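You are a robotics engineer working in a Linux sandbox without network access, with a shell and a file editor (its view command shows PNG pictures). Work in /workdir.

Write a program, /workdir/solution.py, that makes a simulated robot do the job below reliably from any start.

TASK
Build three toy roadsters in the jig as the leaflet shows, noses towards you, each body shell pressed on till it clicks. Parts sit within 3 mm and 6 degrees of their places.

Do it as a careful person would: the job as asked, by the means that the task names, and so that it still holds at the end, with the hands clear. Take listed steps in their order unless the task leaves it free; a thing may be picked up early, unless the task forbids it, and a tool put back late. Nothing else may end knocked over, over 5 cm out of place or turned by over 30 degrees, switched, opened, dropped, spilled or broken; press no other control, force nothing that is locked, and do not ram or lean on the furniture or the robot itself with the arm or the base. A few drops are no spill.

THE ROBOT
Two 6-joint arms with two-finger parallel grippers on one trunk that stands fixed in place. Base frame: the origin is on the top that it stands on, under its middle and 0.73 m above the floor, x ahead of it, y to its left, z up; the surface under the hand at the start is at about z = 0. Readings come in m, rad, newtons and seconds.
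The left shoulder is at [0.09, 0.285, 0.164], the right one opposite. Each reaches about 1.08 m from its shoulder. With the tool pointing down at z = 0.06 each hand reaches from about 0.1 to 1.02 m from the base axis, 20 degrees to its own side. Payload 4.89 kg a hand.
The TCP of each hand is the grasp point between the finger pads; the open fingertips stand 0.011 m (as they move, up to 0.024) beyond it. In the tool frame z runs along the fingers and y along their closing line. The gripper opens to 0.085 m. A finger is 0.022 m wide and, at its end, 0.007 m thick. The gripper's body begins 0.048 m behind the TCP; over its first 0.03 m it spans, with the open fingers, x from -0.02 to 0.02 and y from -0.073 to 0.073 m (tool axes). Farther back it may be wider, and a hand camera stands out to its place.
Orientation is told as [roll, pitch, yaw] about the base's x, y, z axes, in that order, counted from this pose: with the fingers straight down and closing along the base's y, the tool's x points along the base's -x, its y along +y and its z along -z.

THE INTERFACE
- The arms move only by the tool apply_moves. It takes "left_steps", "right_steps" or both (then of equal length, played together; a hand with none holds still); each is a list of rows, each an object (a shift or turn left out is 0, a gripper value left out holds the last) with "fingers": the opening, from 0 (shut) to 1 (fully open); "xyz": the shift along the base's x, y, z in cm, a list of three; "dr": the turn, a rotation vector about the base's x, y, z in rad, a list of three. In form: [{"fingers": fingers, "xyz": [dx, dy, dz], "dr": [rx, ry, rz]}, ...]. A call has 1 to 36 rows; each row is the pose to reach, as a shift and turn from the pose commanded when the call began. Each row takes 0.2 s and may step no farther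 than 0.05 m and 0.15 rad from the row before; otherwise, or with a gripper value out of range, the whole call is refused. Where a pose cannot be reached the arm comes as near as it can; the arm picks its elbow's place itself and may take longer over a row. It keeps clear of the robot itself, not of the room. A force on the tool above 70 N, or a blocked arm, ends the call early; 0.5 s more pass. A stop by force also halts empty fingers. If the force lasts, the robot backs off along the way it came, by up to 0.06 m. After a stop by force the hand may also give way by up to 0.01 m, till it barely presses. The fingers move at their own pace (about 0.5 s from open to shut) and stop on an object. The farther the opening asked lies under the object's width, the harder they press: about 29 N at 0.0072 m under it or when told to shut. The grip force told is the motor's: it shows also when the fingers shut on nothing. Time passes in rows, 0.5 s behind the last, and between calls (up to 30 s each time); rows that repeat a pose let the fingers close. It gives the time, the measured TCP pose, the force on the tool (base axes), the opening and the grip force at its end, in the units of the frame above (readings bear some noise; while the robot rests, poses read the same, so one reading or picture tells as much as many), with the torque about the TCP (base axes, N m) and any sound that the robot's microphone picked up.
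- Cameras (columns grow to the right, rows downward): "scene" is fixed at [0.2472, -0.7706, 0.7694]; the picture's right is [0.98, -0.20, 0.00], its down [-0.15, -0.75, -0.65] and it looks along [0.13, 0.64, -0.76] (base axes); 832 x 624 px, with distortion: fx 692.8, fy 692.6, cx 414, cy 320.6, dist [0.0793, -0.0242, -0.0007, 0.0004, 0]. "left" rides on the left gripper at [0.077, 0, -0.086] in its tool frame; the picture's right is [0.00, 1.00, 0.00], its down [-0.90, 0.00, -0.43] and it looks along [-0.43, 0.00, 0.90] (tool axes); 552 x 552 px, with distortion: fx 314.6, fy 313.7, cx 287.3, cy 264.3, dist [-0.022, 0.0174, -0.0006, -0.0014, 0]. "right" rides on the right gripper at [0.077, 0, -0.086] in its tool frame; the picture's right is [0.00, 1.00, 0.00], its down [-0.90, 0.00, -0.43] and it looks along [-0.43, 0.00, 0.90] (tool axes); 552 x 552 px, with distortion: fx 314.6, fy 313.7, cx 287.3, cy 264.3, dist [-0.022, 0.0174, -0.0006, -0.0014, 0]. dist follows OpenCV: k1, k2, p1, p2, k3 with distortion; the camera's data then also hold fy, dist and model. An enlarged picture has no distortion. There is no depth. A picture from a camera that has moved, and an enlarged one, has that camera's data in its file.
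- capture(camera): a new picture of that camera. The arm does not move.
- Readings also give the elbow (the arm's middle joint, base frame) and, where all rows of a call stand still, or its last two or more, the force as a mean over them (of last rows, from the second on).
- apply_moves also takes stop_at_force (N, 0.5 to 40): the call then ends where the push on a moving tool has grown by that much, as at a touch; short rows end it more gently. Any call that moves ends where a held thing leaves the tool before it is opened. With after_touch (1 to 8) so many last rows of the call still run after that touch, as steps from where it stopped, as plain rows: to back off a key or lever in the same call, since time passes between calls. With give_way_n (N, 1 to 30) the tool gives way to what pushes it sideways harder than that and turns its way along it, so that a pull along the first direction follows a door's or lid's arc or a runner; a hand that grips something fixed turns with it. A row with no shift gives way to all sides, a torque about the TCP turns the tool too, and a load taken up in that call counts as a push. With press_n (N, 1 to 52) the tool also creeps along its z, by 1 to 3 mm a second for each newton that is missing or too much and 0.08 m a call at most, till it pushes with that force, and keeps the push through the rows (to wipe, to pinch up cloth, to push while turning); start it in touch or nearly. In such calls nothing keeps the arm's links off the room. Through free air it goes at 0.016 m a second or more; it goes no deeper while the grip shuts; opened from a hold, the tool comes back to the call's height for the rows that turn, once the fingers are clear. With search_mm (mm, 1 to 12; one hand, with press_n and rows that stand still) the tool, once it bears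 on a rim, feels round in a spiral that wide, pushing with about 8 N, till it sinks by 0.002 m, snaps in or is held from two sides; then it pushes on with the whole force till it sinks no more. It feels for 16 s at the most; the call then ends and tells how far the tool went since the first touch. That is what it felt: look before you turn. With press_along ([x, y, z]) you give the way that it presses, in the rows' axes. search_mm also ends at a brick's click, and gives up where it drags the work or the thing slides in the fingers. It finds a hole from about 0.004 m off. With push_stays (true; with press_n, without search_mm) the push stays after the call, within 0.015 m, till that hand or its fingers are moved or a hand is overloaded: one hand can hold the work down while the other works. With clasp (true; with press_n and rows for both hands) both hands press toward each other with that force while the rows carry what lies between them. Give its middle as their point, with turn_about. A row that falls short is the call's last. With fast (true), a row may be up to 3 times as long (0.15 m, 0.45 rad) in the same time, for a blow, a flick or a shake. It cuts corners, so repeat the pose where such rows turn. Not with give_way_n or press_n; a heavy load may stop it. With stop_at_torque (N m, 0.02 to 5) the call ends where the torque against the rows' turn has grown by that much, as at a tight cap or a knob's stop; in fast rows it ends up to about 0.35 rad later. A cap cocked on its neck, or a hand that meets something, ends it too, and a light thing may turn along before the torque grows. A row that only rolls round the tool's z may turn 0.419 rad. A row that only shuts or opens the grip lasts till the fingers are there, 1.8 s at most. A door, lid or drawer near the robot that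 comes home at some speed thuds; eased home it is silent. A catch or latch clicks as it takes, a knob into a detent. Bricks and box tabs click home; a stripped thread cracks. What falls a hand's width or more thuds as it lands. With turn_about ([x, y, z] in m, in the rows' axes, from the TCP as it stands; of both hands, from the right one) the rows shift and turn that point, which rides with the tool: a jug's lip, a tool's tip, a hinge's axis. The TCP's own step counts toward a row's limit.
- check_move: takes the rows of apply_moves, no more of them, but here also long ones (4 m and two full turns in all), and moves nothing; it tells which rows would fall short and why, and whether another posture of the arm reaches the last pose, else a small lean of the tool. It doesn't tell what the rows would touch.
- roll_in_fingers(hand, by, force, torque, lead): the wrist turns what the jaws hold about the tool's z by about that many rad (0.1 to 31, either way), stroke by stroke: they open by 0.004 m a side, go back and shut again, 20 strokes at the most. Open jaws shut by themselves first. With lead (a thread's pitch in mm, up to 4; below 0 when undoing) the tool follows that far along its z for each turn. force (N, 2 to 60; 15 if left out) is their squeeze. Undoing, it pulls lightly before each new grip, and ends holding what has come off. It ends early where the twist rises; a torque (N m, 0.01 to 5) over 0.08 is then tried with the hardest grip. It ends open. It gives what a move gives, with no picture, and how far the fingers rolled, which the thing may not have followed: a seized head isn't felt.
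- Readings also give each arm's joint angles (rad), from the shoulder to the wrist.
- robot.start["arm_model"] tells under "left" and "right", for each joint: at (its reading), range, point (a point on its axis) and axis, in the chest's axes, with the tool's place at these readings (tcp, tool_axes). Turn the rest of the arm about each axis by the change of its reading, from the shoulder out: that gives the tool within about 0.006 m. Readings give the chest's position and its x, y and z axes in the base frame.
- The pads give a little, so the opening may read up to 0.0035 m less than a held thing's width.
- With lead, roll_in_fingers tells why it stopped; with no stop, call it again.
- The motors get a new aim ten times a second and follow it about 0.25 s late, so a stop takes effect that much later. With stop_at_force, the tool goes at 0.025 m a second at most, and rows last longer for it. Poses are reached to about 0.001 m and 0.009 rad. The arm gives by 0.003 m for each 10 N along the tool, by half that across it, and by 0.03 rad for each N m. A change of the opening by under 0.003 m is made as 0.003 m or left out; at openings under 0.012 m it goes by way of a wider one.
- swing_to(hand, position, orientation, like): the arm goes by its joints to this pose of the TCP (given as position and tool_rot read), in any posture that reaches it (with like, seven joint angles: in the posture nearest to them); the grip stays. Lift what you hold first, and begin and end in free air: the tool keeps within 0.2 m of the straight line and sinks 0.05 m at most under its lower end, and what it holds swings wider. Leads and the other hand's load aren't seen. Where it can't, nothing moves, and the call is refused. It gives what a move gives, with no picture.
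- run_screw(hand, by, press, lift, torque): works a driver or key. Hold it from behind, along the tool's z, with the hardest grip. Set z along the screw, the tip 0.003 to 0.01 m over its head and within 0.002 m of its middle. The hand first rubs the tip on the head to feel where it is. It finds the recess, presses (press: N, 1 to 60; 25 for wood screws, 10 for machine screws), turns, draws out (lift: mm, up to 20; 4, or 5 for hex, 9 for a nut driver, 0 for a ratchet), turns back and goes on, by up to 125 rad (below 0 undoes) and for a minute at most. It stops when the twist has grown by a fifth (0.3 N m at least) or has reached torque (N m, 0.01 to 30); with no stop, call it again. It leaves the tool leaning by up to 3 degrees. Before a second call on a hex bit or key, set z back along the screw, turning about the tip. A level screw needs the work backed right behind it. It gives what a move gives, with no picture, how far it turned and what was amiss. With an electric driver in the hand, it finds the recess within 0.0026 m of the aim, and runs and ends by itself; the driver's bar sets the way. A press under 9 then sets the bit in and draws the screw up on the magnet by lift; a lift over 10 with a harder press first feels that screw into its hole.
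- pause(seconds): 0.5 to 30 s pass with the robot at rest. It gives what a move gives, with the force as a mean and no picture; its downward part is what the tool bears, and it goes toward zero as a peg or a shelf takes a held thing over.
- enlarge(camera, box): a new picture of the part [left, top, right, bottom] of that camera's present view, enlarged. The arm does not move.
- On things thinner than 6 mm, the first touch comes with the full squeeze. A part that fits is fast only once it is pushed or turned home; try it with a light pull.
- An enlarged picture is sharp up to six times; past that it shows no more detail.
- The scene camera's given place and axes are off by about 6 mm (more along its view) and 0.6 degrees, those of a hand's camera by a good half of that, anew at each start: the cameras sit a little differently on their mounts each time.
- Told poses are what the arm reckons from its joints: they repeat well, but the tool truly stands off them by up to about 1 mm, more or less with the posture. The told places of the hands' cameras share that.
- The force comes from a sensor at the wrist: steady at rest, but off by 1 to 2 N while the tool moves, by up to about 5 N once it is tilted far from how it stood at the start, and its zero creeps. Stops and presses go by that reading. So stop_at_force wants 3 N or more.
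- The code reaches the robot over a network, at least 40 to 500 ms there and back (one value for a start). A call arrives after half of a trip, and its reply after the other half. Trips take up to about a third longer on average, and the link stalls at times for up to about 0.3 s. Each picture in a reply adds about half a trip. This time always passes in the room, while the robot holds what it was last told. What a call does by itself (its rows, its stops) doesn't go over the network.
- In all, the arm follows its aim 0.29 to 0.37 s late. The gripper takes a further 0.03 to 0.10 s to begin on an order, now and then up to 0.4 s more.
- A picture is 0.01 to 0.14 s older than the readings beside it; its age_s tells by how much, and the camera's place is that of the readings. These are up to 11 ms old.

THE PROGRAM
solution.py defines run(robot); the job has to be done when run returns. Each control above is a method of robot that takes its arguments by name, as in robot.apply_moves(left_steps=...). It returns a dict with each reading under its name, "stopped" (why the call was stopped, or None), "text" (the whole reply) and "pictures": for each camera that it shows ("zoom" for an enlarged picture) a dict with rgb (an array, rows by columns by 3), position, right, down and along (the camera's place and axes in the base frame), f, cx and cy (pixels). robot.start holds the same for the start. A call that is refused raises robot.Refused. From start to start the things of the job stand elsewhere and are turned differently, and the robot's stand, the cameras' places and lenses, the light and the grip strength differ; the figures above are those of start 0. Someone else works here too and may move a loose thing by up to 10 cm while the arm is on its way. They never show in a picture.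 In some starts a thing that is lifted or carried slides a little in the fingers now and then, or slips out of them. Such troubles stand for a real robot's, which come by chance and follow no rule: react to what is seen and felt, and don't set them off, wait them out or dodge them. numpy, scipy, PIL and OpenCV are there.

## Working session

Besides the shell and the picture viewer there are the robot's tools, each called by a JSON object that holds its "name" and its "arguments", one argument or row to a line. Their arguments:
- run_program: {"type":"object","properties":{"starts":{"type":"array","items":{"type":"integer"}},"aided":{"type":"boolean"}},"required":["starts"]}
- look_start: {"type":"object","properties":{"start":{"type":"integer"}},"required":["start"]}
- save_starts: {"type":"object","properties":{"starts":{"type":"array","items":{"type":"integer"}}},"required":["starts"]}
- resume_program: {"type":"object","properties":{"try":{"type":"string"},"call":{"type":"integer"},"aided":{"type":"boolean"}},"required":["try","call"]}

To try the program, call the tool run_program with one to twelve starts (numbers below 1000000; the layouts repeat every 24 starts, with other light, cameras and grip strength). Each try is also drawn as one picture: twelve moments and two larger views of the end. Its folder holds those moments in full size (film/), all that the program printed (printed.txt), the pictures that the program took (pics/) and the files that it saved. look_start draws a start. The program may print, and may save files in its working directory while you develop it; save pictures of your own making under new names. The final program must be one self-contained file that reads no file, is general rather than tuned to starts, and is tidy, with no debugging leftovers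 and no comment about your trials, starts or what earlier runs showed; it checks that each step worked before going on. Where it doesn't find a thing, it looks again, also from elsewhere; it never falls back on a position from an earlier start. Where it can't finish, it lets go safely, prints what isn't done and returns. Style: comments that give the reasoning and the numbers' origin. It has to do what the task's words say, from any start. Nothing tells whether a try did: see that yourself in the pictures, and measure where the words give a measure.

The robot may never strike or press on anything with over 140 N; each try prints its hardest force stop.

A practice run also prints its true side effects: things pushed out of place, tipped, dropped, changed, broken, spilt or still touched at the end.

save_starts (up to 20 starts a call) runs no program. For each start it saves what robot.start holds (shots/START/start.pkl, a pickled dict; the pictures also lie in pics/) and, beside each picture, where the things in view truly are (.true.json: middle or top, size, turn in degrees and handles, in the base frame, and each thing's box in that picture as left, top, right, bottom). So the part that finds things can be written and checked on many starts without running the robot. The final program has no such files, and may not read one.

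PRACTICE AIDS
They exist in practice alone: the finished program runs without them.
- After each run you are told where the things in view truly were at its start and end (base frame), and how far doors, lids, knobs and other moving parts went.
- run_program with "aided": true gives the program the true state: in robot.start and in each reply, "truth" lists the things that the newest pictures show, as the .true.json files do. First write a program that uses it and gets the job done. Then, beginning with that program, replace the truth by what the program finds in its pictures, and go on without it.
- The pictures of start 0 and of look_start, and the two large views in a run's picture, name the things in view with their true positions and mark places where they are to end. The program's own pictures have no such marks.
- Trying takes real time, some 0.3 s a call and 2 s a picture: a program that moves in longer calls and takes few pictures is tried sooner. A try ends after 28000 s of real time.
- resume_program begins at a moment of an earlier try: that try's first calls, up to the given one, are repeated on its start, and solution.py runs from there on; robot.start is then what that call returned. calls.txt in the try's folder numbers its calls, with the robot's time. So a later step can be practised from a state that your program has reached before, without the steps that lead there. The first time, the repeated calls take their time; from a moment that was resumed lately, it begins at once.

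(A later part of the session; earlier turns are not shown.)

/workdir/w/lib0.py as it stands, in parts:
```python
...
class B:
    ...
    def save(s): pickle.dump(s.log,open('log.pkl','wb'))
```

{"name": "run_program", "arguments": {
  "starts": [60,61,62,63,64,65,66,67,68,69,70,71]
}}

```text
start 60: the program ran to its end; ended at 599 s after 298 calls; force stops 0; side effects: none; picture: runs/020_start60/film.png
truly, at the start (base frame, m): wheel axle middle [0.382, 0.297, 0.013], turned 15.0 degrees; seat tub middle [0.326, -0.253, 0.013], turned -19.0 degrees; roadster chassis middle [0.121, 0.228, 0.007], turned -91.0 degrees; wheel axle middle [0.39, 0.266, 0.013], turned 15.0 degrees; wheel axle middle [0.399, 0.235, 0.013], turned 15.0 degrees; seat tub middle [0.405, -0.381, 0.013], turned -5.0 degrees; roadster chassis middle [0.198, 0.308, 0.007], turned -106.0 degrees; wheel axle middle [0.407, 0.204, 0.013], turned 15.0 degrees; wheel axle middle [0.415, 0.173, 0.013], turned 15.0 degrees; seat tub middle [0.255, -0.499, 0.013], turned -97.0 degrees; body shell middle [0.212, -0.212, 0.015], turned -97.0 degrees; body shell middle [0.186, -0.292, 0.015], turned -78.0 degrees; body shell middle [0.239, -0.384, 0.015], turned -88.0 degrees; roadster leaflet middle [0.567, -0.333, 0.133], turned -88.0 degrees; axle rack middle [0.394, 0.251, 0.004], turned -75.0 degrees
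truly, at the end (base frame, m): roadster chassis middle [0.281, -0.119, 0.021], turned -90.0 degrees; wheel axle middle [0.249, -0.118, 0.018], turned -90.0 degrees; wheel axle middle [0.315, -0.118, 0.018], turned -90.0 degrees; seat tub middle [0.282, -0.03, 0.03], turned -90.0 degrees; roadster chassis middle [0.281, -0.03, 0.021], turned -90.0 degrees; wheel axle middle [0.249, -0.03, 0.018], turned -90.0 degrees; wheel axle middle [0.315, -0.031, 0.018], turned -90.0 degrees; seat tub middle [0.282, -0.118, 0.03], turned -90.0 degrees; roadster chassis middle [0.282, 0.057, 0.021], turned -90.0 degrees; wheel axle middle [0.316, 0.057, 0.018], turned -90.0 degrees; wheel axle middle [0.249, 0.057, 0.018], turned -90.0 degrees; seat tub middle [0.283, 0.057, 0.03], turned -90.0 degrees; body shell middle [0.281, -0.119, 0.031], turned -90.0 degrees; body shell middle [0.281, -0.03, 0.031], turned -90.0 degrees; body shell middle [0.282, 0.057, 0.031], turned -90.0 degrees
Three roadsters stand in the jig.

start 61: the program ran to its end; ended at 561 s after 293 calls; force stops 0; side effects: none; picture: runs/020_start61/film.png
truly, at the start (base frame, m): wheel axle middle [0.357, 0.349, 0.013], turned 0.0 degrees; wheel axle middle [0.357, 0.317, 0.013], turned 0.0 degrees; seat tub middle [0.356, -0.197, 0.013], turned 0.0 degrees; roadster chassis middle [0.117, 0.183, 0.007], turned -114.0 degrees; wheel axle middle [0.357, 0.285, 0.013], turned 0.0 degrees; wheel axle middle [0.357, 0.253, 0.013], turned 0.0 degrees; seat tub middle [0.362, -0.31, 0.013], turned 5.0 degrees; wheel axle middle [0.356, 0.221, 0.013], turned 0.0 degrees; wheel axle middle [0.356, 0.189, 0.013], turned 0.0 degrees; seat tub middle [0.324, -0.429, 0.013],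 turned -96.0 degrees; body shell middle [0.257, -0.168, 0.015], turned -77.0 degrees; body shell middle [0.266, -0.26, 0.015], turned -92.0 degrees; body shell middle [0.196, -0.337, 0.015], turned -90.0 degrees; roadster leaflet middle [0.516, -0.315, 0.133], turned -84.0 degrees; axle rack middle [0.357, 0.27, 0.004], turned -90.0 degrees
truly, at the end (base frame, m): wheel axle middle [0.249, -0.069, 0.018], turned -90.0 degrees; wheel axle middle [0.315, -0.068, 0.018], turned -91.0 degrees; seat tub middle [0.282, 0.019, 0.03], turned -90.0 degrees; roadster chassis middle [0.281, 0.02, 0.021], turned -90.0 degrees; wheel axle middle [0.249, 0.107, 0.018], turned -90.0 degrees; wheel axle middle [0.315, 0.02, 0.018], turned -90.0 degrees; seat tub middle [0.282, -0.069, 0.03], turned -90.0 degrees; wheel axle middle [0.315, 0.107, 0.018], turned -90.0 degrees; wheel axle middle [0.249, 0.019, 0.018], turned -90.0 degrees; seat tub middle [0.282, 0.107, 0.03], turned -90.0 degrees; body shell middle [0.281, -0.068, 0.031], turned -90.0 degrees; body shell middle [0.281, 0.02, 0.031], turned -90.0 degrees; body shell middle [0.281, 0.108, 0.031], turned -90.0 degrees
Three roadsters stand in the jig.

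start 62: the program crashed; ended at 757 s after 308 calls; force stops 0; side effects: none; picture: runs/020_start62/film.png
truly, at the start (base frame, m): roadster chassis middle [0.239, 0.163, 0.007], turned -82.0 degrees; wheel axle middle [0.398, 0.323, 0.013], turned -7.0 degrees; wheel axle middle [0.394, 0.292, 0.013], turned -7.0 degrees; seat tub middle [0.378, -0.226, 0.013], turned 13.0 degrees; roadster chassis middle [0.231, 0.233, 0.007], turned -102.0 degrees; wheel axle middle [0.39, 0.26, 0.013], turned -7.0 degrees; wheel axle middle [0.386, 0.228, 0.013], turned -7.0 degrees; seat tub middle [0.383, -0.376, 0.013], turned -10.0 degrees; roadster chassis middle [0.267, 0.354, 0.007], turned -119.0 degrees; wheel axle middle [0.382, 0.196, 0.013], turned -7.0 degrees; wheel axle middle [0.379, 0.165, 0.013], turned -7.0 degrees; seat tub middle [0.223, -0.493, 0.013], turned -70.0 degrees; body shell middle [0.244, -0.218, 0.015], turned -99.0 degrees; body shell middle [0.266, -0.306, 0.015], turned -92.0 degrees; body shell middle [0.262, -0.392, 0.015], turned -96.0 degrees; roadster leaflet middle [0.582, -0.329, 0.133], turned -74.0 degrees
truly, at the end (base frame, m): roadster chassis middle [0.288, -0.119, 0.022], turned -76.0 degrees; wheel axle middle [0.327, -0.084, 0.029], turned 106.0 degrees; wheel axle middle [0.249, 0.058, 0.018], turned -90.0 degrees; seat tub middle [0.281, -0.03, 0.03], turned -90.0 degrees; roadster chassis middle [0.281, -0.03, 0.021], turned -90.0 degrees; wheel axle middle [0.261, -0.11, 0.022], turned -47.0 degrees; wheel axle middle [0.316, 0.058, 0.018], turned -90.0 degrees; seat tub middle [0.289, -0.077, 0.02], turned 97.0 degrees; roadster chassis middle [0.282, 0.058, 0.021], turned -90.0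 degrees; wheel axle middle [0.314, -0.03, 0.018], turned -90.0 degrees; wheel axle middle [0.249, -0.03, 0.018], turned -90.0 degrees; seat tub middle [0.283, 0.058, 0.03], turned -90.0 degrees; body shell middle [0.466, -0.03, 0.015], turned -90.0 degrees; body shell middle [0.266, -0.306, 0.015], turned -92.0 degrees; body shell middle [0.262, -0.392, 0.015], turned -96.0 degrees; roadster leaflet middle [0.582, -0.329, 0.133], turned -74.0 degrees
Trying again: the wheel axle slipped out of the fingers.
Trying again: the body shell has slid so that the fingers would be in its way.
The seat tub of roadster 1 has been knocked out of its seat.
The front wheel axle of roadster 1 has been knocked out of its seat.
The rear wheel axle of roadster 1 has been knocked out of its seat.
The chassis of roadster 1 has been knocked out of its seat.
Traceback (most recent call last):
  File "solution.py", line 1762, in run
    build(bench)
    ~~~~~^^^^^^^
  File "solution.py", line 1725, in build
    fill(bench, slot)
    ~~~~^^^^^^^^^^^^^
  File "solution.py", line 1671, in fill
    grip = close_in(bench, slot)
  File "solution.py", line 1467, in close_in
    while (grip := reach_for(bench, slot)) is None:
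                   ~~~~~~~~~^^^^^^^^^^^^^
  File "solution.py", line 1437, in reach_for
    for parts, seat in (([part for part in fallen if part in fitting], slot.pose), (fallen, None),
                                                                       ^^^^^^^^^
  File "solution.py", line 911, in pose
    return self.base.part.pose @ self.seat
           ^^^^^^^^^^^^^^^^^^^
AttributeError: 'NoneType' object has no attribute 'pose'

start 63: the program ran to its end; ended at 757 s after 318 calls; force stops 0; side effects: none; picture: runs/020_start63/film.png
truly, at the start (base frame, m): wheel axle middle [0.394, 0.335, 0.013], turned 1.0 degrees; wheel axle middle [0.394, 0.303, 0.013], turned 1.0 degrees; seat tub middle [0.415, -0.186, 0.013], turned 13.0 degrees; roadster chassis middle [0.236, 0.241, 0.007], turned -91.0 degrees; wheel axle middle [0.395, 0.271, 0.013], turned 1.0 degrees; wheel axle middle [0.395, 0.239, 0.013], turned 1.0 degrees; seat tub middle [0.442, -0.311, 0.013], turned 24.0 degrees; roadster chassis middle [0.2, 0.336, 0.007], turned -74.0 degrees; wheel axle middle [0.396, 0.207, 0.013], turned 1.0 degrees; wheel axle middle [0.396, 0.175, 0.013], turned 1.0 degrees; seat tub middle [0.334, -0.479, 0.013], turned -61.0 degrees; body shell middle [0.258, -0.226, 0.015], turned -78.0 degrees; body shell middle [0.258, -0.303, 0.015], turned -94.0 degrees; body shell middle [0.187, -0.384, 0.015], turned -92.0 degrees; roadster leaflet middle [0.609, -0.378, 0.133], turned -84.0 degrees; axle rack middle [0.395, 0.256, 0.004], turned -89.0 degrees
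truly, at the end (base frame, m): roadster chassis middle [0.281, -0.118, 0.021], turned -90.0 degrees; wheel axle middle [0.249, -0.03, 0.018], turned -90.0 degrees; wheel axle middle [0.25, 0.058, 0.018], turned -90.0 degrees; seat tub middle [0.282, -0.031, 0.03], turned -90.0 degrees; roadster chassis middle [0.281, -0.031, 0.021], turned -90.0 degrees; wheel axle middle [0.315, -0.118, 0.018], turned -90.0 degrees; wheel axle middle [0.249, -0.118, 0.018], turned -91.0 degrees; seat tub middle [0.282, -0.117, 0.03], turned -90.0 degrees; wheel axle middle [0.315, -0.031, 0.018], turned -90.0 degrees; wheel axle middle [0.316, 0.058, 0.018], turned -90.0 degrees; seat tub middle [0.283, 0.058, 0.03], turned -90.0 degrees; body shell middle [0.281, -0.118, 0.031], turned -90.0 degrees; body shell middle [0.281, -0.031, 0.031], turned -90.0 degrees; body shell middle [0.282, 0.058, 0.031], turned -90.0 degrees
Trying again: the fingers did not get hold of the chassis as planned.
Three roadsters stand in the jig.

start 64: the program ran to its end; ended at 643 s after 322 calls; force stops 0; side effects: none; picture: runs/020_start64/film.png
truly, at the start (base frame, m): roadster chassis middle [0.209, 0.152, 0.007], turned -74.0 degrees; wheel axle middle [0.391, 0.333, 0.013], turned -10.0 degrees; wheel axle middle [0.386, 0.302, 0.013], turned -10.0 degrees; seat tub middle [0.37, -0.241, 0.013], turned -3.0 degrees; roadster chassis middle [0.239, 0.22, 0.007], turned -89.0 degrees; wheel axle middle [0.381, 0.27, 0.013], turned -10.0 degrees; wheel axle middle [0.375, 0.239, 0.013], turned -10.0 degrees; seat tub middle [0.359, -0.339, 0.013], turned -5.0 degrees; roadster chassis middle [0.152, 0.324, 0.007], turned -90.0 degrees; wheel axle middle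 [0.37, 0.207, 0.013], turned -10.0 degrees; wheel axle middle [0.365, 0.176, 0.013], turned -10.0 degrees; seat tub middle [0.332, -0.48, 0.013], turned -64.0 degrees; body shell middle [0.27, -0.212, 0.015], turned -87.0 degrees; body shell middle [0.247, -0.296, 0.015], turned -89.0 degrees; body shell middle [0.189, -0.39, 0.015], turned -92.0 degrees; roadster leaflet middle [0.547, -0.337, 0.133], turned -94.0 degrees
truly, at the end (base frame, m): wheel axle middle [0.314, 0.057, 0.018], turned -90.0 degrees; wheel axle middle [0.249, -0.118, 0.018], turned -90.0 degrees; seat tub middle [0.282, -0.03, 0.03], turned -90.0 degrees; roadster chassis middle [0.281, -0.031, 0.021], turned -90.0 degrees; wheel axle middle [0.315, -0.118, 0.018], turned -90.0 degrees; wheel axle middle [0.315, -0.031, 0.018], turned -90.0 degrees; seat tub middle [0.282, -0.118, 0.03], turned -90.0 degrees; wheel axle middle [0.248, 0.058, 0.018], turned -90.0 degrees; wheel axle middle [0.249, -0.03, 0.018], turned -90.0 degrees; seat tub middle [0.282, 0.058, 0.03], turned -90.0 degrees; body shell middle [0.281, -0.118, 0.031], turned -90.0 degrees; body shell middle [0.281, -0.031, 0.031], turned -90.0 degrees; body shell middle [0.281, 0.058, 0.031], turned -90.0 degrees
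Three roadsters stand in the jig.

start 65: the program ran to its end; ended at 262 s after 94 calls; force stops 0; side effects: none; picture: runs/020_start65/film.png
truly, at the start (base frame, m): roadster chassis middle [0.258, 0.264, 0.007], turned -74.0 degrees; wheel axle middle [0.437, 0.393, 0.013], turned -27.0 degrees; wheel axle middle [0.423, 0.364, 0.013], turned -27.0 degrees; seat tub middle [0.37, -0.139, 0.013], turned 8.0 degrees; roadster chassis middle [0.13, 0.28, 0.007], turned -87.0 degrees; wheel axle middle [0.408, 0.336, 0.013], turned -27.0 degrees; wheel axle middle [0.393, 0.307, 0.013], turned -27.0 degrees; seat tub middle [0.365, -0.249, 0.013], turned 5.0 degrees; roadster chassis middle [0.248, 0.426, 0.007], turned -57.0 degrees; wheel axle middle [0.379, 0.279, 0.013], turned -27.0 degrees; wheel axle middle [0.364, 0.25, 0.013], turned -27.0 degrees; seat tub middle [0.128, -0.289, 0.013], turned -97.0 degrees; body shell middle [0.225, -0.122, 0.015], turned -95.0 degrees; body shell middle [0.248, -0.208, 0.015], turned -97.0 degrees; body shell middle [0.243, -0.289, 0.015], turned -94.0 degrees; roadster leaflet middle [0.56, -0.242, 0.133], turned -73.0 degrees
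truly, at the end (base frame, m): roadster chassis middle [0.281, -0.018, 0.021], turned -90.0 degrees; wheel axle middle [0.437, 0.393, 0.013], turned -27.0 degrees; wheel axle middle [0.423, 0.364, 0.013], turned -27.0 degrees; seat tub middle [0.37, -0.139, 0.013], turned 8.0 degrees; roadster chassis middle [0.13, 0.281, 0.007], turned -87.0 degrees; wheel axle middle [0.408, 0.336, 0.013], turned -27.0 degrees; wheel axle middle [0.393, 0.307, 0.013], turned -27.0 degrees; seat tub middle [0.365, -0.249, 0.013], turned 5.0 degrees; roadster chassis middle [0.282, 0.07, 0.021], turned -90.0 degrees; wheel axle middle [0.379, 0.279, 0.013], turned -27.0 degrees; wheel axle middle [0.364, 0.25, 0.013], turned -27.0 degrees; seat tub middle [0.128, -0.289, 0.013], turned -97.0 degrees; body shell middle [0.225, -0.122, 0.015], turned -95.0 degrees; body shell middle [0.248, -0.208, 0.015], turned -97.0 degrees; body shell middle [0.243, -0.289, 0.015], turned -94.0 degrees
Trying again: there is no way to the jig with the chassis.
Trying again: there is no room to lay the chassis down.
Trying again: there is no room to lay the chassis down.
Trying again: there is no room to lay the chassis down.
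Trying again: there is no room to lay the chassis down.
Trying again: there is no room to lay the chassis down.
Trying again: there is no room to lay the chassis down.
Trying again: there is no room to lay the chassis down.
Trying again: there is no room to lay the chassis down.
Trying again: there is no room to lay the chassis down.
Trying again: there is no room to lay the chassis down.
Trying again: there is no room to lay the chassis down.
Trying again: there is no room to lay the chassis down.
Trying again: there is no room to lay the chassis down.
Trying again: there is no room to lay the chassis down.
Trying again: there is no room to lay the chassis down.
Stopped: the chassis of roadster 3 failed 16 times.
Not done: the chassis of roadster 3 is not in; the rear wheel axle of roadster 1 is not in; the front wheel axle of roadster 1 is not in; the rear wheel axle of roadster 2 is not in; the front wheel axle of roadster 2 is not in; the rear wheel axle of roadster 3 is not in; the front wheel axle of roadster 3 is not in; the seat tub of roadster 1 is not in; the seat tub of roadster 2 is not in; the seat tub of roadster 3 is not in; the body shell of roadster 1 is not in; the body shell of roadster 2 is not in; the body shell of roadster 3 is not in.

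start 66: the program ran to its end; ended at 891 s after 350 calls; force stops 0; side effects: none; picture: runs/020_start66/film.png
truly, at the start (base frame, m): roadster chassis middle [0.179, 0.135, 0.007], turned -63.0 degrees; wheel axle middle [0.364, 0.324, 0.013], turned 11.0 degrees; wheel axle middle [0.37, 0.293, 0.013], turned 11.0 degrees; seat tub middle [0.389, -0.157, 0.013], turned -24.0 degrees; roadster chassis middle [0.256, 0.244, 0.007], turned -87.0 degrees; wheel axle middle [0.376, 0.261, 0.013], turned 11.0 degrees; wheel axle middle [0.382, 0.23, 0.013], turned 11.0 degrees; seat tub middle [0.374, -0.353, 0.013], turned -24.0 degrees; roadster chassis middle [0.214, 0.309, 0.007], turned -86.0 degrees; wheel axle middle [0.388, 0.198, 0.013], turned 11.0 degrees; wheel axle middle [0.394, 0.167, 0.013], turned 11.0 degrees; seat tub middle [0.325, -0.48, 0.013], turned -106.0 degrees; body shell middle [0.144, -0.187, 0.015], turned -106.0 degrees; body shell middle [0.269, -0.272, 0.015], turned -85.0 degrees; body shell middle [0.256, -0.35, 0.015], turned -77.0 degrees; roadster leaflet middle [0.558, -0.283, 0.133], turned -91.0 degrees
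truly, at the end (base frame, m): wheel axle middle [0.25, -0.031, 0.018], turned -90.0 degrees; wheel axle middle [0.316, 0.058, 0.018], turned -90.0 degrees; seat tub middle [0.282, -0.03, 0.03], turned -90.0 degrees; roadster chassis middle [0.281, -0.031, 0.021], turned -90.0 degrees; wheel axle middle [0.249, -0.119, 0.018], turned -90.0 degrees; wheel axle middle [0.315, -0.119, 0.018], turned -90.0 degrees; seat tub middle [0.282, -0.119, 0.03], turned -90.0 degrees; wheel axle middle [0.316, -0.03, 0.018], turned -90.0 degrees; wheel axle middle [0.25, 0.057, 0.018], turned -90.0 degrees; seat tub middle [0.283, 0.058, 0.03], turned -90.0 degrees; body shell middle [0.281, -0.119, 0.031], turned -90.0 degrees; body shell middle [0.281, -0.031, 0.031], turned -90.0 degrees; body shell middle [0.282, 0.058, 0.031], turned -90.0 degrees
Trying again: the chassis slipped out of the fingers.
Trying again: the wheel axle slipped out of the fingers.
Three roadsters stand in the jig.

start 67: the program ran to its end; ended at 603 s after 300 calls; force stops 0; side effects: none; picture: runs/020_start67/film.png
truly, at the start (base frame, m): roadster chassis middle [0.188, 0.196, 0.007], turned -84.0 degrees; wheel axle middle [0.484, 0.342, 0.013], turned -26.0 degrees; wheel axle middle [0.47, 0.313, 0.013], turned -26.0 degrees; seat tub middle [0.292, -0.174, 0.013], turned -13.0 degrees; roadster chassis middle [0.141, 0.278, 0.007], turned -93.0 degrees; wheel axle middle [0.456, 0.284, 0.013], turned -26.0 degrees; wheel axle middle [0.442, 0.255, 0.013], turned -26.0 degrees; seat tub middle [0.337, -0.357, 0.013], turned 18.0 degrees; roadster chassis middle [0.212, 0.379, 0.007], turned -74.0 degrees; wheel axle middle [0.428, 0.227, 0.013], turned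 -26.0 degrees; wheel axle middle [0.414, 0.198, 0.013], turned -26.0 degrees; seat tub middle [0.25, -0.423, 0.013], turned -110.0 degrees; body shell middle [0.141, -0.174, 0.015], turned -78.0 degrees; body shell middle [0.267, -0.259, 0.015], turned -90.0 degrees; body shell middle [0.213, -0.341, 0.015], turned -99.0 degrees; roadster leaflet middle [0.538, -0.255, 0.133], turned -102.0 degrees
truly, at the end (base frame, m): roadster chassis middle [0.281, -0.069, 0.021], turned -90.0 degrees; wheel axle middle [0.25, 0.108, 0.018], turned -90.0 degrees; wheel axle middle [0.25, 0.019, 0.018], turned -90.0 degrees; seat tub middle [0.282, -0.068, 0.03], turned -90.0 degrees; wheel axle middle [0.316, 0.019, 0.018], turned -90.0 degrees; wheel axle middle [0.315, -0.068, 0.018], turned -90.0 degrees; seat tub middle [0.283, 0.019, 0.03], turned -90.0 degrees; roadster chassis middle [0.282, 0.019, 0.021], turned -90.0 degrees; wheel axle middle [0.316, 0.108, 0.018], turned -90.0 degrees; wheel axle middle [0.249, -0.069, 0.018], turned -91.0 degrees; seat tub middle [0.283, 0.108, 0.03], turned -90.0 degrees; body shell middle [0.281, -0.069, 0.031], turned -90.0 degrees; body shell middle [0.282, 0.019, 0.031], turned -90.0 degrees; body shell middle [0.282, 0.108, 0.031], turned -90.0 degrees
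Three roadsters stand in the jig.

start 68: the program ran to its end; ended at 704 s after 336 calls; force stops 0; side effects: none; picture: runs/020_start68/film.png
truly, at the start (base frame, m): roadster chassis middle [0.17, 0.242, 0.007], turned -83.0 degrees; wheel axle middle [0.447, 0.33, 0.013], turned 17.0 degrees; wheel axle middle [0.456, 0.299, 0.013], turned 17.0 degrees; seat tub middle [0.374, -0.112, 0.013], turned -22.0 degrees; roadster chassis middle [0.301, 0.328, 0.007], turned -67.0 degrees; wheel axle middle [0.466, 0.268, 0.013], turned 17.0 degrees; wheel axle middle [0.475, 0.238, 0.013], turned 17.0 degrees; seat tub middle [0.36, -0.273, 0.013], turned 15.0 degrees; roadster chassis middle [0.272, 0.436, 0.007], turned -113.0 degrees; wheel axle middle [0.484, 0.207, 0.013], turned 17.0 degrees; wheel axle middle [0.493, 0.176, 0.013], turned 17.0 degrees; body shell middle [0.234, -0.112, 0.015], turned -92.0 degrees; body shell middle [0.231, -0.203, 0.015], turned -87.0 degrees; body shell middle [0.233, -0.28, 0.015], turned -92.0 degrees; roadster leaflet middle [0.539, -0.283, 0.133], turned -83.0 degrees; axle rack middle [0.47, 0.253, 0.004], turned -73.0 degrees
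truly, at the end (base frame, m): roadster chassis middle [0.281, 0.07, 0.021], turned -90.0 degrees; wheel axle middle [0.315, -0.019, 0.018], turned -90.0 degrees; wheel axle middle [0.249, 0.069, 0.018], turned -90.0 degrees; seat tub middle [0.283, 0.07, 0.03], turned -90.0 degrees; roadster chassis middle [0.281, -0.019, 0.021], turned -90.0 degrees; wheel axle middle [0.249, -0.019, 0.018], turned -90.0 degrees; wheel axle middle [0.315, 0.07, 0.018], turned -89.0 degrees; seat tub middle [0.282, -0.018, 0.03], turned -90.0 degrees; roadster chassis middle [0.282, 0.157, 0.021], turned -90.0 degrees; wheel axle middle [0.316, 0.157, 0.018], turned -90.0 degrees; wheel axle middle [0.25, 0.157, 0.018], turned -90.0 degrees; seat tub middle [0.282, 0.158, 0.03], turned -90.0 degrees; body shell middle [0.281, -0.019, 0.031], turned -90.0 degrees; body shell middle [0.281, 0.07, 0.031], turned -90.0 degrees; body shell middle [0.282, 0.157, 0.031], turned -90.0 degrees
Trying again: the fingers did not get hold of the chassis as planned.
Three roadsters stand in the jig.

start 69: the program ran to its end; ended at 751 s after 318 calls; force stops 0; side effects: none; picture: runs/020_start69/film.png
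truly, at the start (base frame, m): roadster chassis middle [0.19, 0.18, 0.007], turned -89.0 degrees; wheel axle middle [0.444, 0.355, 0.013], turned -29.0 degrees; wheel axle middle [0.428, 0.327, 0.013], turned -29.0 degrees; seat tub middle [0.363, -0.261, 0.013], turned 1.0 degrees; roadster chassis middle [0.257, 0.246, 0.007], turned -96.0 degrees; wheel axle middle [0.413, 0.299, 0.013], turned -29.0 degrees; wheel axle middle [0.397, 0.271, 0.013], turned -29.0 degrees; seat tub middle [0.369, -0.377, 0.013], turned 2.0 degrees; roadster chassis middle [0.193, 0.329, 0.007], turned -75.0 degrees; wheel axle middle [0.382, 0.243, 0.013], turned -29.0 degrees; wheel axle middle [0.366, 0.215, 0.013], turned -29.0 degrees; seat tub middle [0.333, -0.459, 0.013], turned -88.0 degrees; body shell middle [0.15, -0.215, 0.015], turned -88.0 degrees; body shell middle [0.245, -0.291, 0.015], turned -101.0 degrees; body shell middle [0.241, -0.384, 0.015], turned -103.0 degrees; roadster leaflet middle [0.56, -0.351, 0.133], turned -105.0 degrees
truly, at the end (base frame, m): wheel axle middle [0.249, -0.03, 0.018], turned -90.0 degrees; wheel axle middle [0.315, -0.119, 0.018], turned -90.0 degrees; seat tub middle [0.282, -0.031, 0.03], turned -90.0 degrees; roadster chassis middle [0.281, -0.031, 0.021], turned -90.0 degrees; wheel axle middle [0.249, -0.119, 0.018], turned -90.0 degrees; wheel axle middle [0.315, -0.031, 0.018], turned -90.0 degrees; seat tub middle [0.282, -0.119, 0.03], turned -90.0 degrees; roadster chassis middle [0.282, 0.058, 0.021], turned -90.0 degrees; wheel axle middle [0.315, 0.058, 0.018], turned -90.0 degrees; wheel axle middle [0.25, 0.058, 0.018], turned -90.0 degrees; seat tub middle [0.283, 0.058, 0.03], turned -90.0 degrees; body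 shell middle [0.281, -0.031, 0.031], turned -90.0 degrees; body shell middle [0.281, -0.118, 0.031], turned -91.0 degrees; body shell middle [0.282, 0.058, 0.031], turned -90.0 degrees
Trying again: the chassis of roadster 3 is not in its seat.
Three roadsters stand in the jig.

start 70: the program ran to its end; ended at 615 s after 317 calls; force stops 0; side effects: none; picture: runs/020_start70/film.png
truly, at the start (base frame, m): roadster chassis middle [0.146, 0.206, 0.007], turned -98.0 degrees; wheel axle middle [0.423, 0.375, 0.013], turned -4.0 degrees; wheel axle middle [0.42, 0.343, 0.013], turned -4.0 degrees; seat tub middle [0.395, -0.141, 0.013], turned -32.0 degrees; roadster chassis middle [0.293, 0.209, 0.007], turned -107.0 degrees; wheel axle middle [0.418, 0.311, 0.013], turned -4.0 degrees; wheel axle middle [0.415, 0.279, 0.013], turned -4.0 degrees; seat tub middle [0.409, -0.306, 0.013], turned -26.0 degrees; roadster chassis middle [0.201, 0.37, 0.007], turned -121.0 degrees; wheel axle middle [0.413, 0.247, 0.013], turned -4.0 degrees; wheel axle middle [0.41, 0.215, 0.013], turned -4.0 degrees; seat tub middle [0.362, -0.424, 0.013], turned -112.0 degrees; body shell middle [0.248, -0.173, 0.015], turned -104.0 degrees; body shell middle [0.258, -0.253, 0.015], turned -94.0 degrees; body shell middle [0.242, -0.325, 0.015], turned -90.0 degrees; roadster leaflet middle [0.587, -0.257, 0.133], turned -90.0 degrees
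truly, at the end (base frame, m): roadster chassis middle [0.281, 0.019, 0.021], turned -90.0 degrees; wheel axle middle [0.314, 0.019, 0.018], turned -90.0 degrees; wheel axle middle [0.248, 0.019, 0.018], turned -90.0 degrees; seat tub middle [0.281, 0.019, 0.03], turned -90.0 degrees; roadster chassis middle [0.281, -0.068, 0.021], turned -90.0 degrees; wheel axle middle [0.315, -0.069, 0.018], turned -88.0 degrees; wheel axle middle [0.249, -0.069, 0.018], turned -90.0 degrees; seat tub middle [0.281, -0.069, 0.03], turned -90.0 degrees; wheel axle middle [0.316, 0.107, 0.018], turned -90.0 degrees; wheel axle middle [0.25, 0.108, 0.018], turned 90.0 degrees; seat tub middle [0.282, 0.107, 0.03], turned -90.0 degrees; body shell middle [0.281, -0.068, 0.031], turned -90.0 degrees; body shell middle [0.281, 0.019, 0.031], turned -90.0 degrees; body shell middle [0.282, 0.107, 0.031], turned -90.0 degrees
Trying again: the wheel axle slipped out of the fingers.
Three roadsters stand in the jig.

start 71: the program ran to its end; ended at 556 s after 295 calls; force stops 0; side effects: none; picture: runs/020_start71/film.png
truly, at the start (base frame, m): roadster chassis middle [0.126, 0.138, 0.007], turned -47.0 degrees; wheel axle middle [0.416, 0.34, 0.013], turned -19.0 degrees; wheel axle middle [0.405, 0.31, 0.013], turned -19.0 degrees; seat tub middle [0.372, -0.227, 0.013], turned -12.0 degrees; roadster chassis middle [0.177, 0.233, 0.007], turned -94.0 degrees; wheel axle middle [0.394, 0.28, 0.013], turned -19.0 degrees; wheel axle middle [0.384, 0.25, 0.013], turned -19.0 degrees; seat tub middle [0.351, -0.371, 0.013], turned -13.0 degrees; roadster chassis middle [0.18, 0.331, 0.007], turned -90.0 degrees; wheel axle middle [0.373, 0.22,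 0.013], turned -19.0 degrees; wheel axle middle [0.363, 0.189, 0.013], turned -19.0 degrees; seat tub middle [0.288, -0.473, 0.013], turned -77.0 degrees; body shell middle [0.246, -0.211, 0.015], turned -86.0 degrees; body shell middle [0.236, -0.287, 0.015], turned -88.0 degrees; body shell middle [0.21, -0.382, 0.015], turned -100.0 degrees; roadster leaflet middle [0.526, -0.379, 0.133], turned -95.0 degrees
truly, at the end (base frame, m): roadster chassis middle [0.281, -0.031, 0.021], turned -90.0 degrees; wheel axle middle [0.315, -0.118, 0.018], turned -90.0 degrees; wheel axle middle [0.315, -0.031, 0.018], turned -90.0 degrees; seat tub middle [0.283, -0.118, 0.03], turned -90.0 degrees; wheel axle middle [0.249, -0.118, 0.018], turned -90.0 degrees; wheel axle middle [0.249, -0.031, 0.018], turned -90.0 degrees; seat tub middle [0.283, -0.031, 0.03], turned -90.0 degrees; wheel axle middle [0.249, 0.057, 0.018], turned -90.0 degrees; wheel axle middle [0.315, 0.057, 0.018], turned -90.0 degrees; seat tub middle [0.283, 0.058, 0.03], turned -90.0 degrees; body shell middle [0.281, -0.118, 0.031], turned -90.0 degrees; body shell middle [0.281, -0.031, 0.031], turned -90.0 degrees; body shell middle [0.282, 0.058, 0.031], turned -90.0 degrees
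Three roadsters stand in the jig.
```

View /workdir/runs/020_start62/film.png

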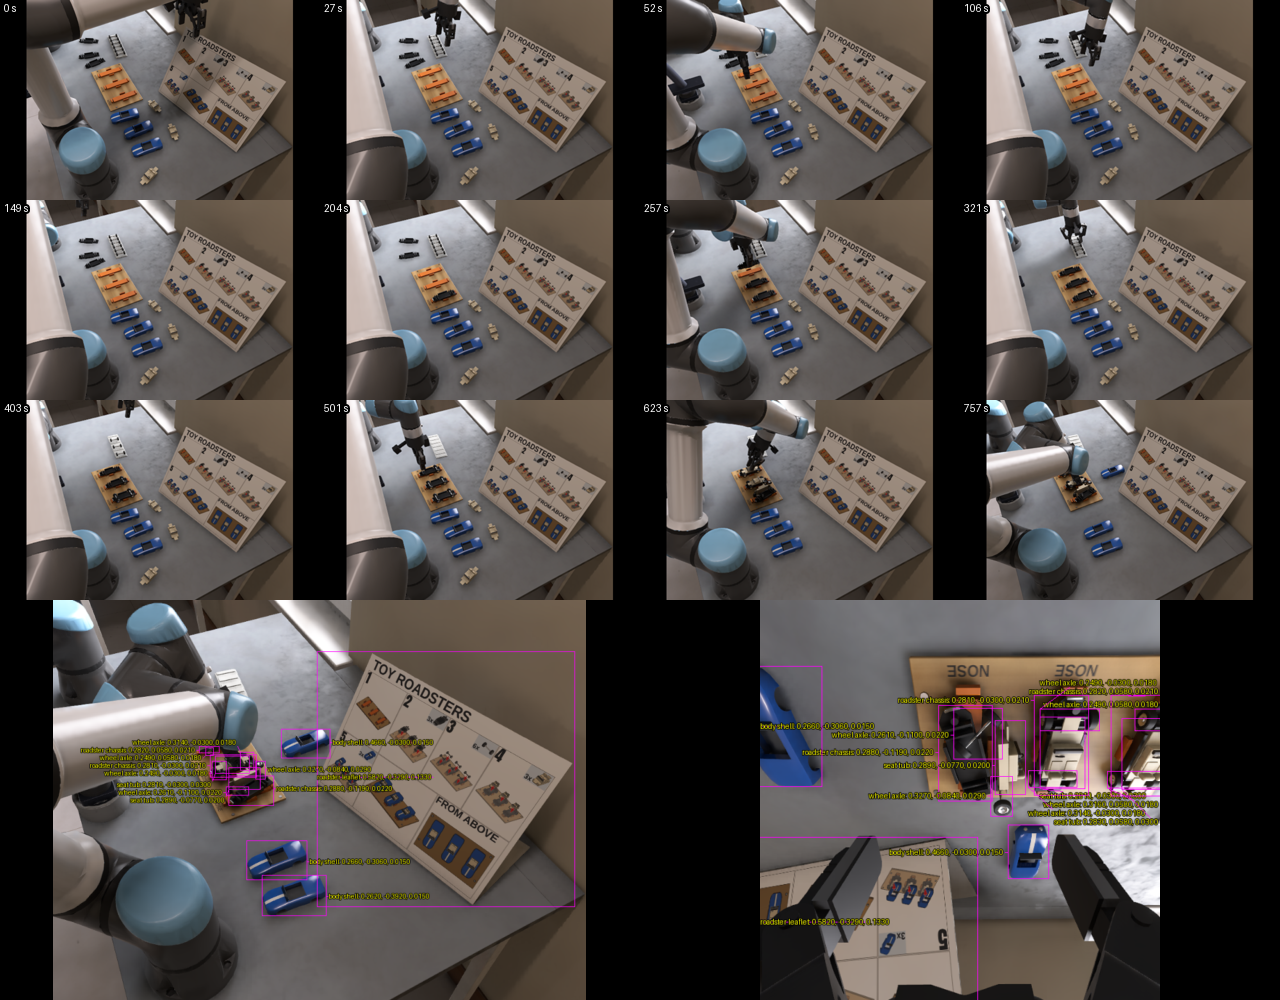

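```bash
cd /workdir; ls runs/020_start62 runs/020_start62/film; ls runs/020_start62/pics | tail -40 | tr '\n' ' '; tail -50 runs/020_start62/calls.txt | cut -c1-200
```

```text
runs/020_start62:
calls.txt
film
film.png
pics
printed.txt
solution.py

runs/020_start62/film:
00_0s.png
01_27s.png
02_52s.png
03_106s.png
04_149s.png
05_204s.png
06_257s.png
07_321s.png
08_403s.png
09_501s.png
10_623s.png
11_757s.png
269_zoom.json 269_zoom.png 272_zoom.json 272_zoom.png 277_zoom.json 277_zoom.png 281_zoom.json 281_zoom.png 285_zoom.json 285_zoom.png 289_zoom.json 289_zoom.png 292_zoom.json 292_zoom.png 298_zoom.json 298_zoom.png 301_zoom.json 301_zoom.png 306_zoom.json 306_zoom.png 311_zoom.json 311_zoom.png 316_zoom.json 316_zoom.png 319_zoom.json 319_zoom.png 324_zoom.json 324_zoom.png 335_zoom.json 335_zoom.png 338_zoom.json 338_zoom.png 341_zoom.json 341_zoom.png 345_zoom.json 345_zoom.png 348_zoom.json 348_zoom.png 351_zoom.json 351_zoom.png 259 627.8 s check_move
260 630.1 s apply_moves
261 630.5 s enlarge
262 634.0 s apply_moves
263 637.2 s apply_moves
264 639.5 s apply_moves
265 641.3 s apply_moves
266 641.8 s enlarge
267 643.5 s check_move
268 647.9 s apply_moves
269 648.3 s check_move
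270 653.9 s apply_moves
271 654.3 s enlarge
272 656.6 s apply_moves
273 659.9 s apply_moves
274 662.5 s apply_moves
275 663.0 s enlarge
276 664.4 s check_move
277 668.0 s apply_moves
278 668.5 s enlarge
279 671.5 s apply_moves
280 675.3 s apply_moves
281 675.8 s check_move
282 678.0 s apply_moves
283 678.4 s enlarge
284 679.9 s check_move
285 683.6 s apply_moves
286 686.8 s apply_moves
287 688.8 s apply_moves
288 690.5 s apply_moves
289 691.0 s check_move
290 696.1 s apply_moves
291 696.6 s check_move
292 701.2 s apply_moves
293 701.6 s enlarge
294 708.0 s check_move
295 710.2 s apply_moves
296 710.6 s enlarge
297 711.3 s check_move
298 713.7 s apply_moves
299 714.1 s enlarge
300 740.1 s check_move
301 742.7 s apply_moves
302 743.2 s enlarge
303 750.6 s check_move
304 752.8 s apply_moves
305 753.3 s enlarge
306 754.0 s check_move
307 756.5 s apply_moves
308 756.9 s enlarge
```

```bash
cd /workdir; cat w/mont.py; cd runs/020_start62/pics; python3 - <<'E'
from PIL import Image
fs=['306','311','316','319','324','335']
W=500
im=Image.new('RGB',(W*3,W*2))
for i,f in enumerate(fs):
    im.paste(Image.open(f+'_zoom.png').convert('RGB').resize((W,W)),((i%3)*W,(i//3)*W))
im.save('/workdir/w/a.png')
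E
```

```text
import sys
from PIL import Image
def mont(files,out,cols,scale=1.0):
    ims=[Image.open(f).convert('RGB') if isinstance(f,str) else Image.fromarray(f) for f in files]
    ims=[i.resize((int(i.width*scale),int(i.height*scale)),Image.LANCZOS) for i in ims]
    w=max(i.width for i in ims);h=max(i.height for i in ims)
    M=Image.new('RGB',(w*cols,h*((len(ims)+cols-1)//cols)))
    for k,i in enumerate(ims): M.paste(i,((k%cols)*w,(k//cols)*h))
    M.save(out)
if __name__=='__main__':
    mont(sys.argv[4:],sys.argv[1],int(sys.argv[2]),float(sys.argv[3]))
```

View /workdir/w/a.png

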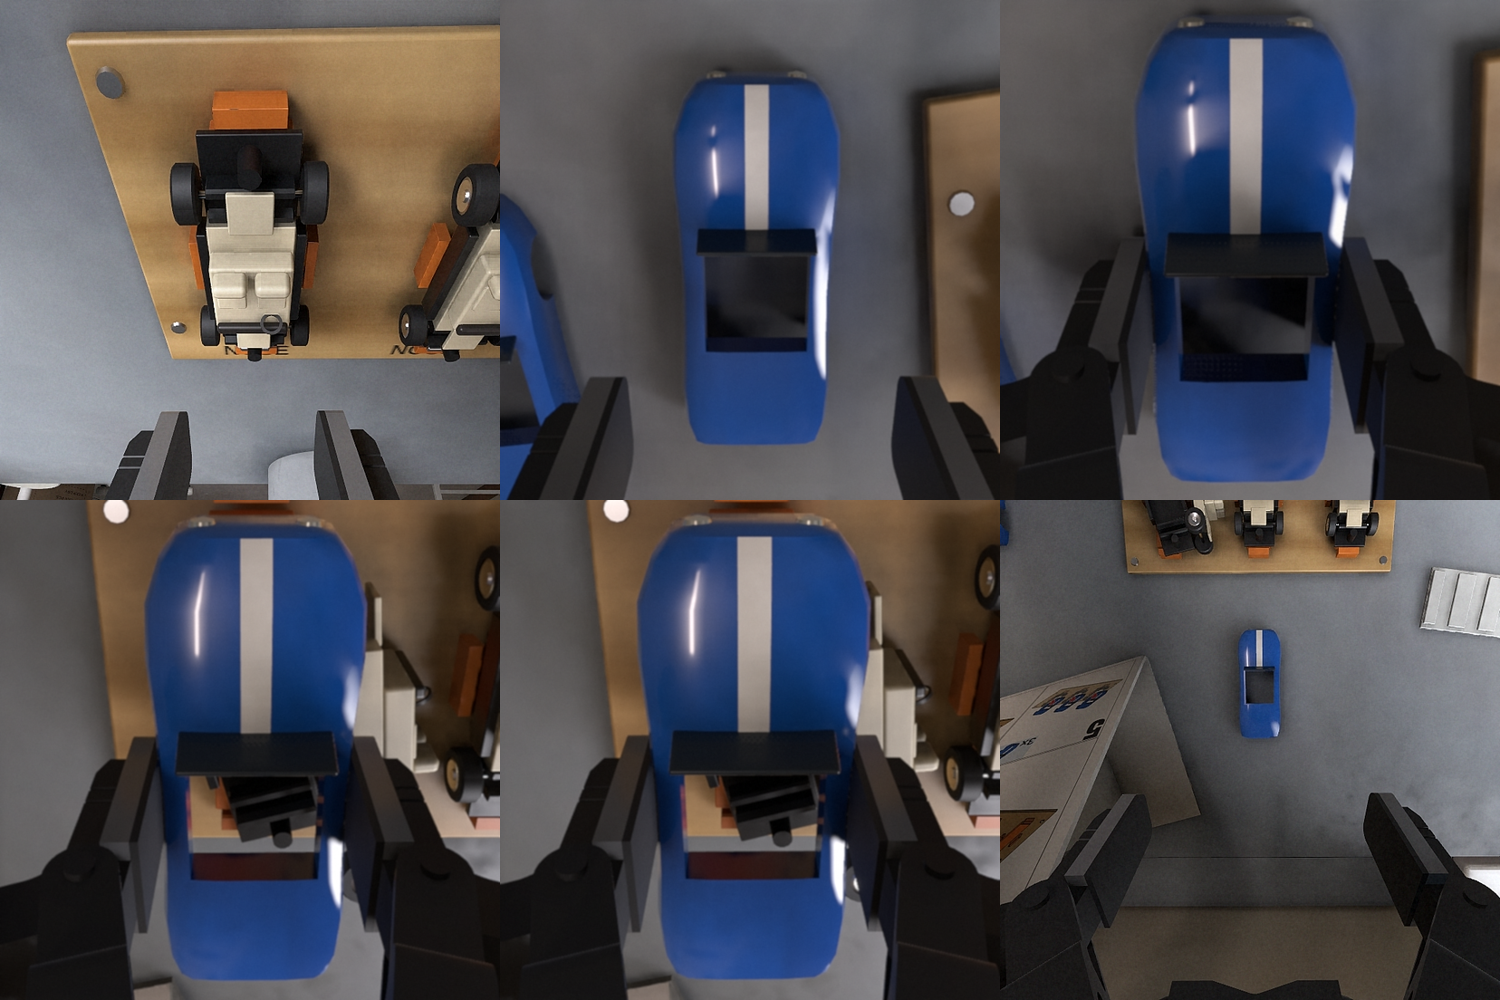

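```bash
cd /workdir/runs/020_start62; sed -n 228,260p calls.txt | tr '\n' ';'; python3 - <<'E'
from PIL import Image
import json,numpy as np
np.set_printoptions(precision=3,suppress=True)
fs=['269','272','277','281','285','289','292','298','301','306','311']
for f in fs:
    j=json.load(open(f'pics/{f}_zoom.json')); print(f,np.array(j['position']),np.array(j['along']),np.array(j['right']))
W=375
im=Image.new('RGB',(W*4,W*3))
for i,f in enumerate(fs):
    im.paste(Image.open('pics/'+f+'_zoom.png').convert('RGB').resize((W,W)),((i%4)*W,(i//4)*W))
im.paste(Image.open('film/10_623s.png').convert('RGB').crop((120,60,420,360)).resize((W,W)),(3*W,2*W))
im.save('/workdir/w/a.png')
E
```

```text
228 557.7 s apply_moves;229 561.2 s apply_moves;230 563.9 s apply_moves;231 564.5 s enlarge;232 565.6 s check_move;233 570.8 s apply_moves;234 571.2 s enlarge;235 574.5 s apply_moves;236 577.7 s apply_moves;237 579.8 s apply_moves;238 581.6 s apply_moves;239 582.0 s enlarge;240 583.6 s check_move;241 589.6 s apply_moves;242 590.0 s enlarge;243 592.0 s apply_moves;244 595.3 s apply_moves;245 598.0 s apply_moves;246 598.5 s enlarge;247 599.5 s check_move;248 607.9 s apply_moves;249 612.2 s apply_moves;250 612.7 s enlarge;251 613.9 s check_move;252 616.5 s apply_moves;253 616.9 s enlarge;254 620.2 s apply_moves;255 623.1 s apply_moves;256 623.6 s check_move;257 626.1 s apply_moves;258 626.5 s enlarge;259 627.8 s check_move;260 630.1 s apply_moves;269 [ 0.395 -0.301  0.119] [-0.096  0.419 -0.903] [-0.975 -0.222  0.   ]
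272 [ 0.206 -0.031  0.175] [ 0.425  0.004 -0.905] [-0.003  1.     0.003]
277 [ 0.206 -0.03   0.184] [ 0.427  0.003 -0.904] [-0.003  1.     0.002]
281 [ 0.344 -0.451  0.12 ] [-0.856 -0.311 -0.412] [ 0.34  -0.94   0.003]
285 [ 0.345 -0.451  0.051] [-0.858 -0.305 -0.413] [ 0.338 -0.941 -0.006]
289 [0.413 0.057 0.106] [-0.915  0.009 -0.403] [-0.008 -1.    -0.003]
292 [0.406 0.056 0.125] [-0.842  0.016 -0.54 ] [-0.005 -1.    -0.023]
298 [0.405 0.056 0.124] [-0.838  0.015 -0.545] [-0.005 -1.    -0.019]
301 [0.404 0.056 0.129] [-0.834  0.013 -0.552] [-0.005 -1.    -0.015]
306 [0.405 0.055 0.137] [-0.837  0.016 -0.547] [-0.012 -1.    -0.011]
311 [ 0.168 -0.208  0.182] [ 0.43  -0.056 -0.901] [0.147 0.989 0.009]
```

View /workdir/w/a.png

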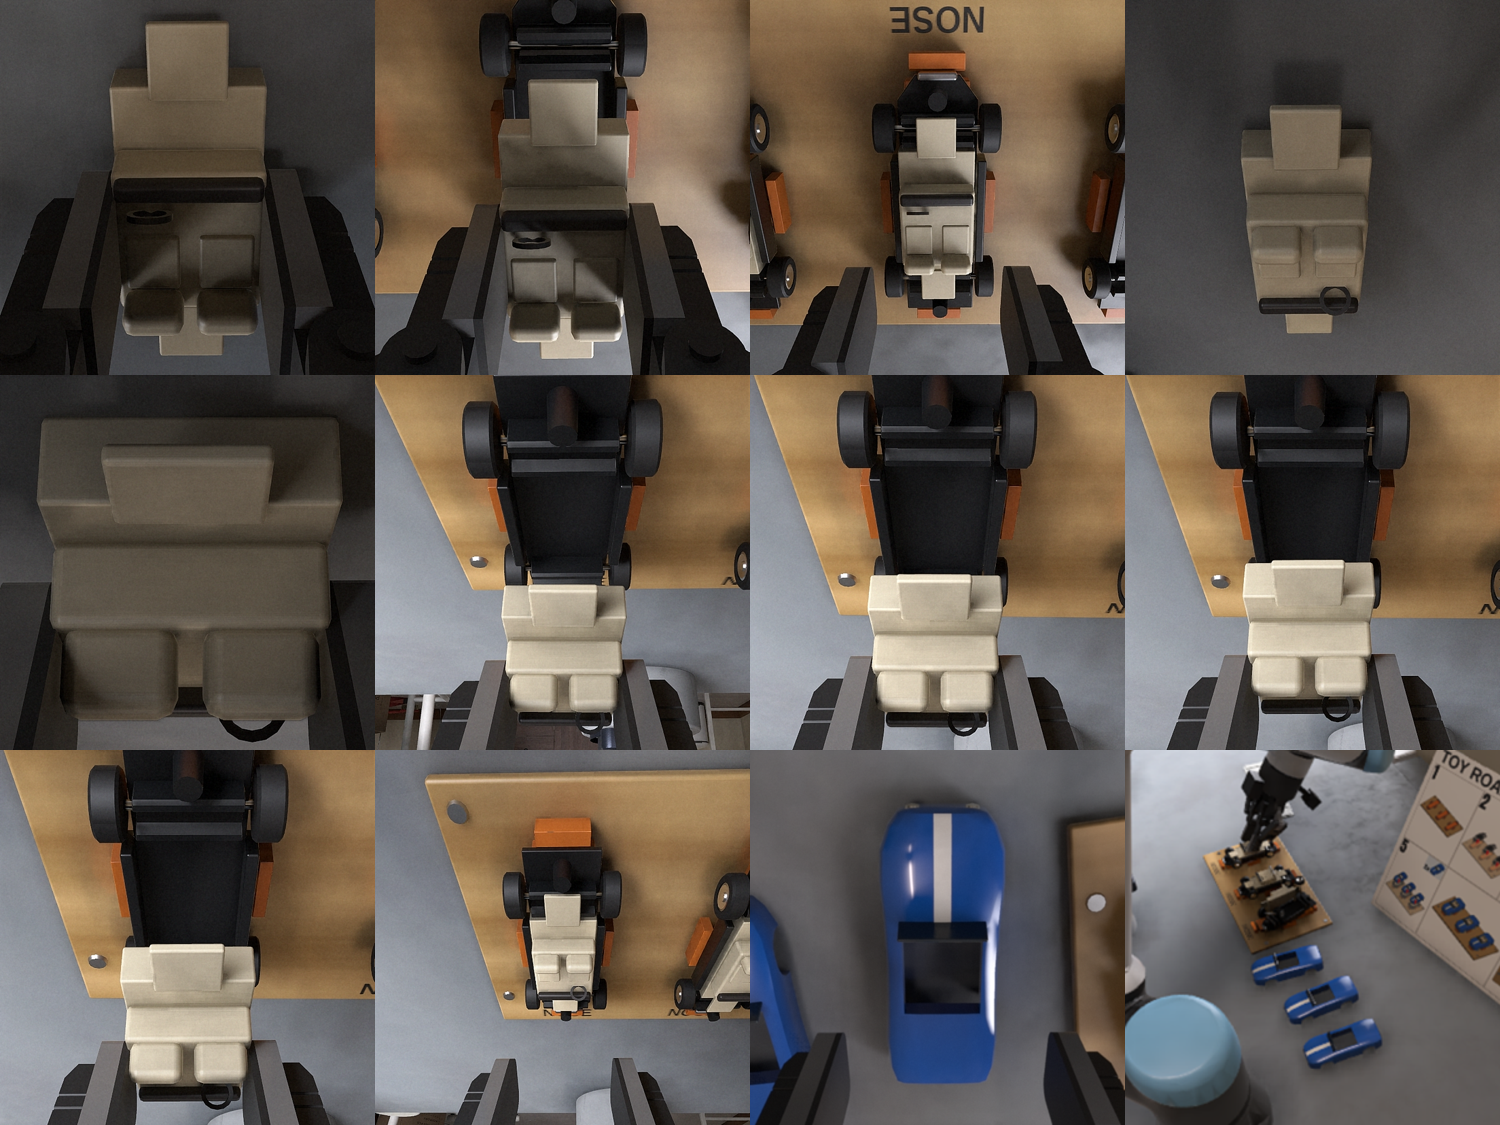

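```bash
cd /workdir; cat w/t17.py; ls shots | tr '\n' ' '; ls runs/020_start65/pics | grep png | tail -5; tail -22 runs/020_start65/calls.txt | tr '\n' ';'; cat runs/020_start65/pics/$(ls runs/020_start65/pics | grep json | tail -1)
```

```text
import os; os.environ['OMP_NUM_THREADS']=os.environ['OPENBLAS_NUM_THREADS']='1'
exec(open('/workdir/w/t4.py').read().split("if __name__=='__main__':\n  rng")[0])
def one(s):
    rng=np.random.default_rng(s); b=mkbench(s); out=[]
    if s==2: b.fixtures.append(Thing(leaflet_shape(8),shift(.4245,-.3846)@turn(z=7.3*DEG)))
    j=[t for t in truth(s) if 'jig' in t['name']]
    y=j[0]['centre'][1] if j else 0
    for p in b.loose:
        home=p.pose
        for trial in range(1 if p.kind is AXLE else 9):
            if trial:
                a=rng.uniform(0,7); p.pose=shift(*rng.uniform(.05,.1)*np.array([np.cos(a),np.sin(a)]))@home
                if any(o.distance(apply(p.pose,p.shape.points)).min()<.004 for o in b.loose+b.fixtures if o is not p): continue
            g=next(grips(b,p,shift(.28,y,.016)),None); way='direct'
            if not g: g=next(grips(b,p),None); way='interim' if g else 'NONE'
            out.append((min(trial,1),way,s,p.kind.name,np.round(six(p.pose)[[0,1,5]])))
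        p.pose=home
    return out
with multiprocessing.Pool(2) as P: A=sum(P.map(one,range(24)),[])
print(collections.Counter(a[:2] for a in A))
for a in A:
    if a[1]=='NONE' or a[:2]==(0,'interim'): print(a)
0 1 10 11 12 13 14 15 16 17 18 19 2 20 21 22 23 3 4 5 6 7 8 9 088_zoom.png
092_zoom.png
097_zoom.png
103_zoom.png
108_zoom.png
73 192.4 s check_move;74 197.5 s apply_moves;75 197.7 s enlarge;76 200.7 s apply_moves;77 202.7 s apply_moves;78 204.2 s apply_moves;79 205.5 s apply_moves;80 205.7 s enlarge;81 206.4 s check_move;82 210.1 s apply_moves;83 210.3 s check_move;84 215.2 s apply_moves;85 215.4 s enlarge;86 216.8 s apply_moves;87 219.8 s apply_moves;88 221.7 s apply_moves;89 221.9 s enlarge;90 253.1 s apply_moves;91 254.6 s apply_moves;92 256.0 s apply_moves;93 256.2 s check_move;94 261.5 s apply_moves;{"position": [0.1813, 0.2823, 0.1364], "right": [-0.0548, 0.9985, -0.0012], "down": [0.8499, 0.046, -0.525], "along": [-0.5242, -0.0297, -0.851], "f": 665.7, "cx": 282.0, "cy": 115.6, "age_s": 0.039}
```

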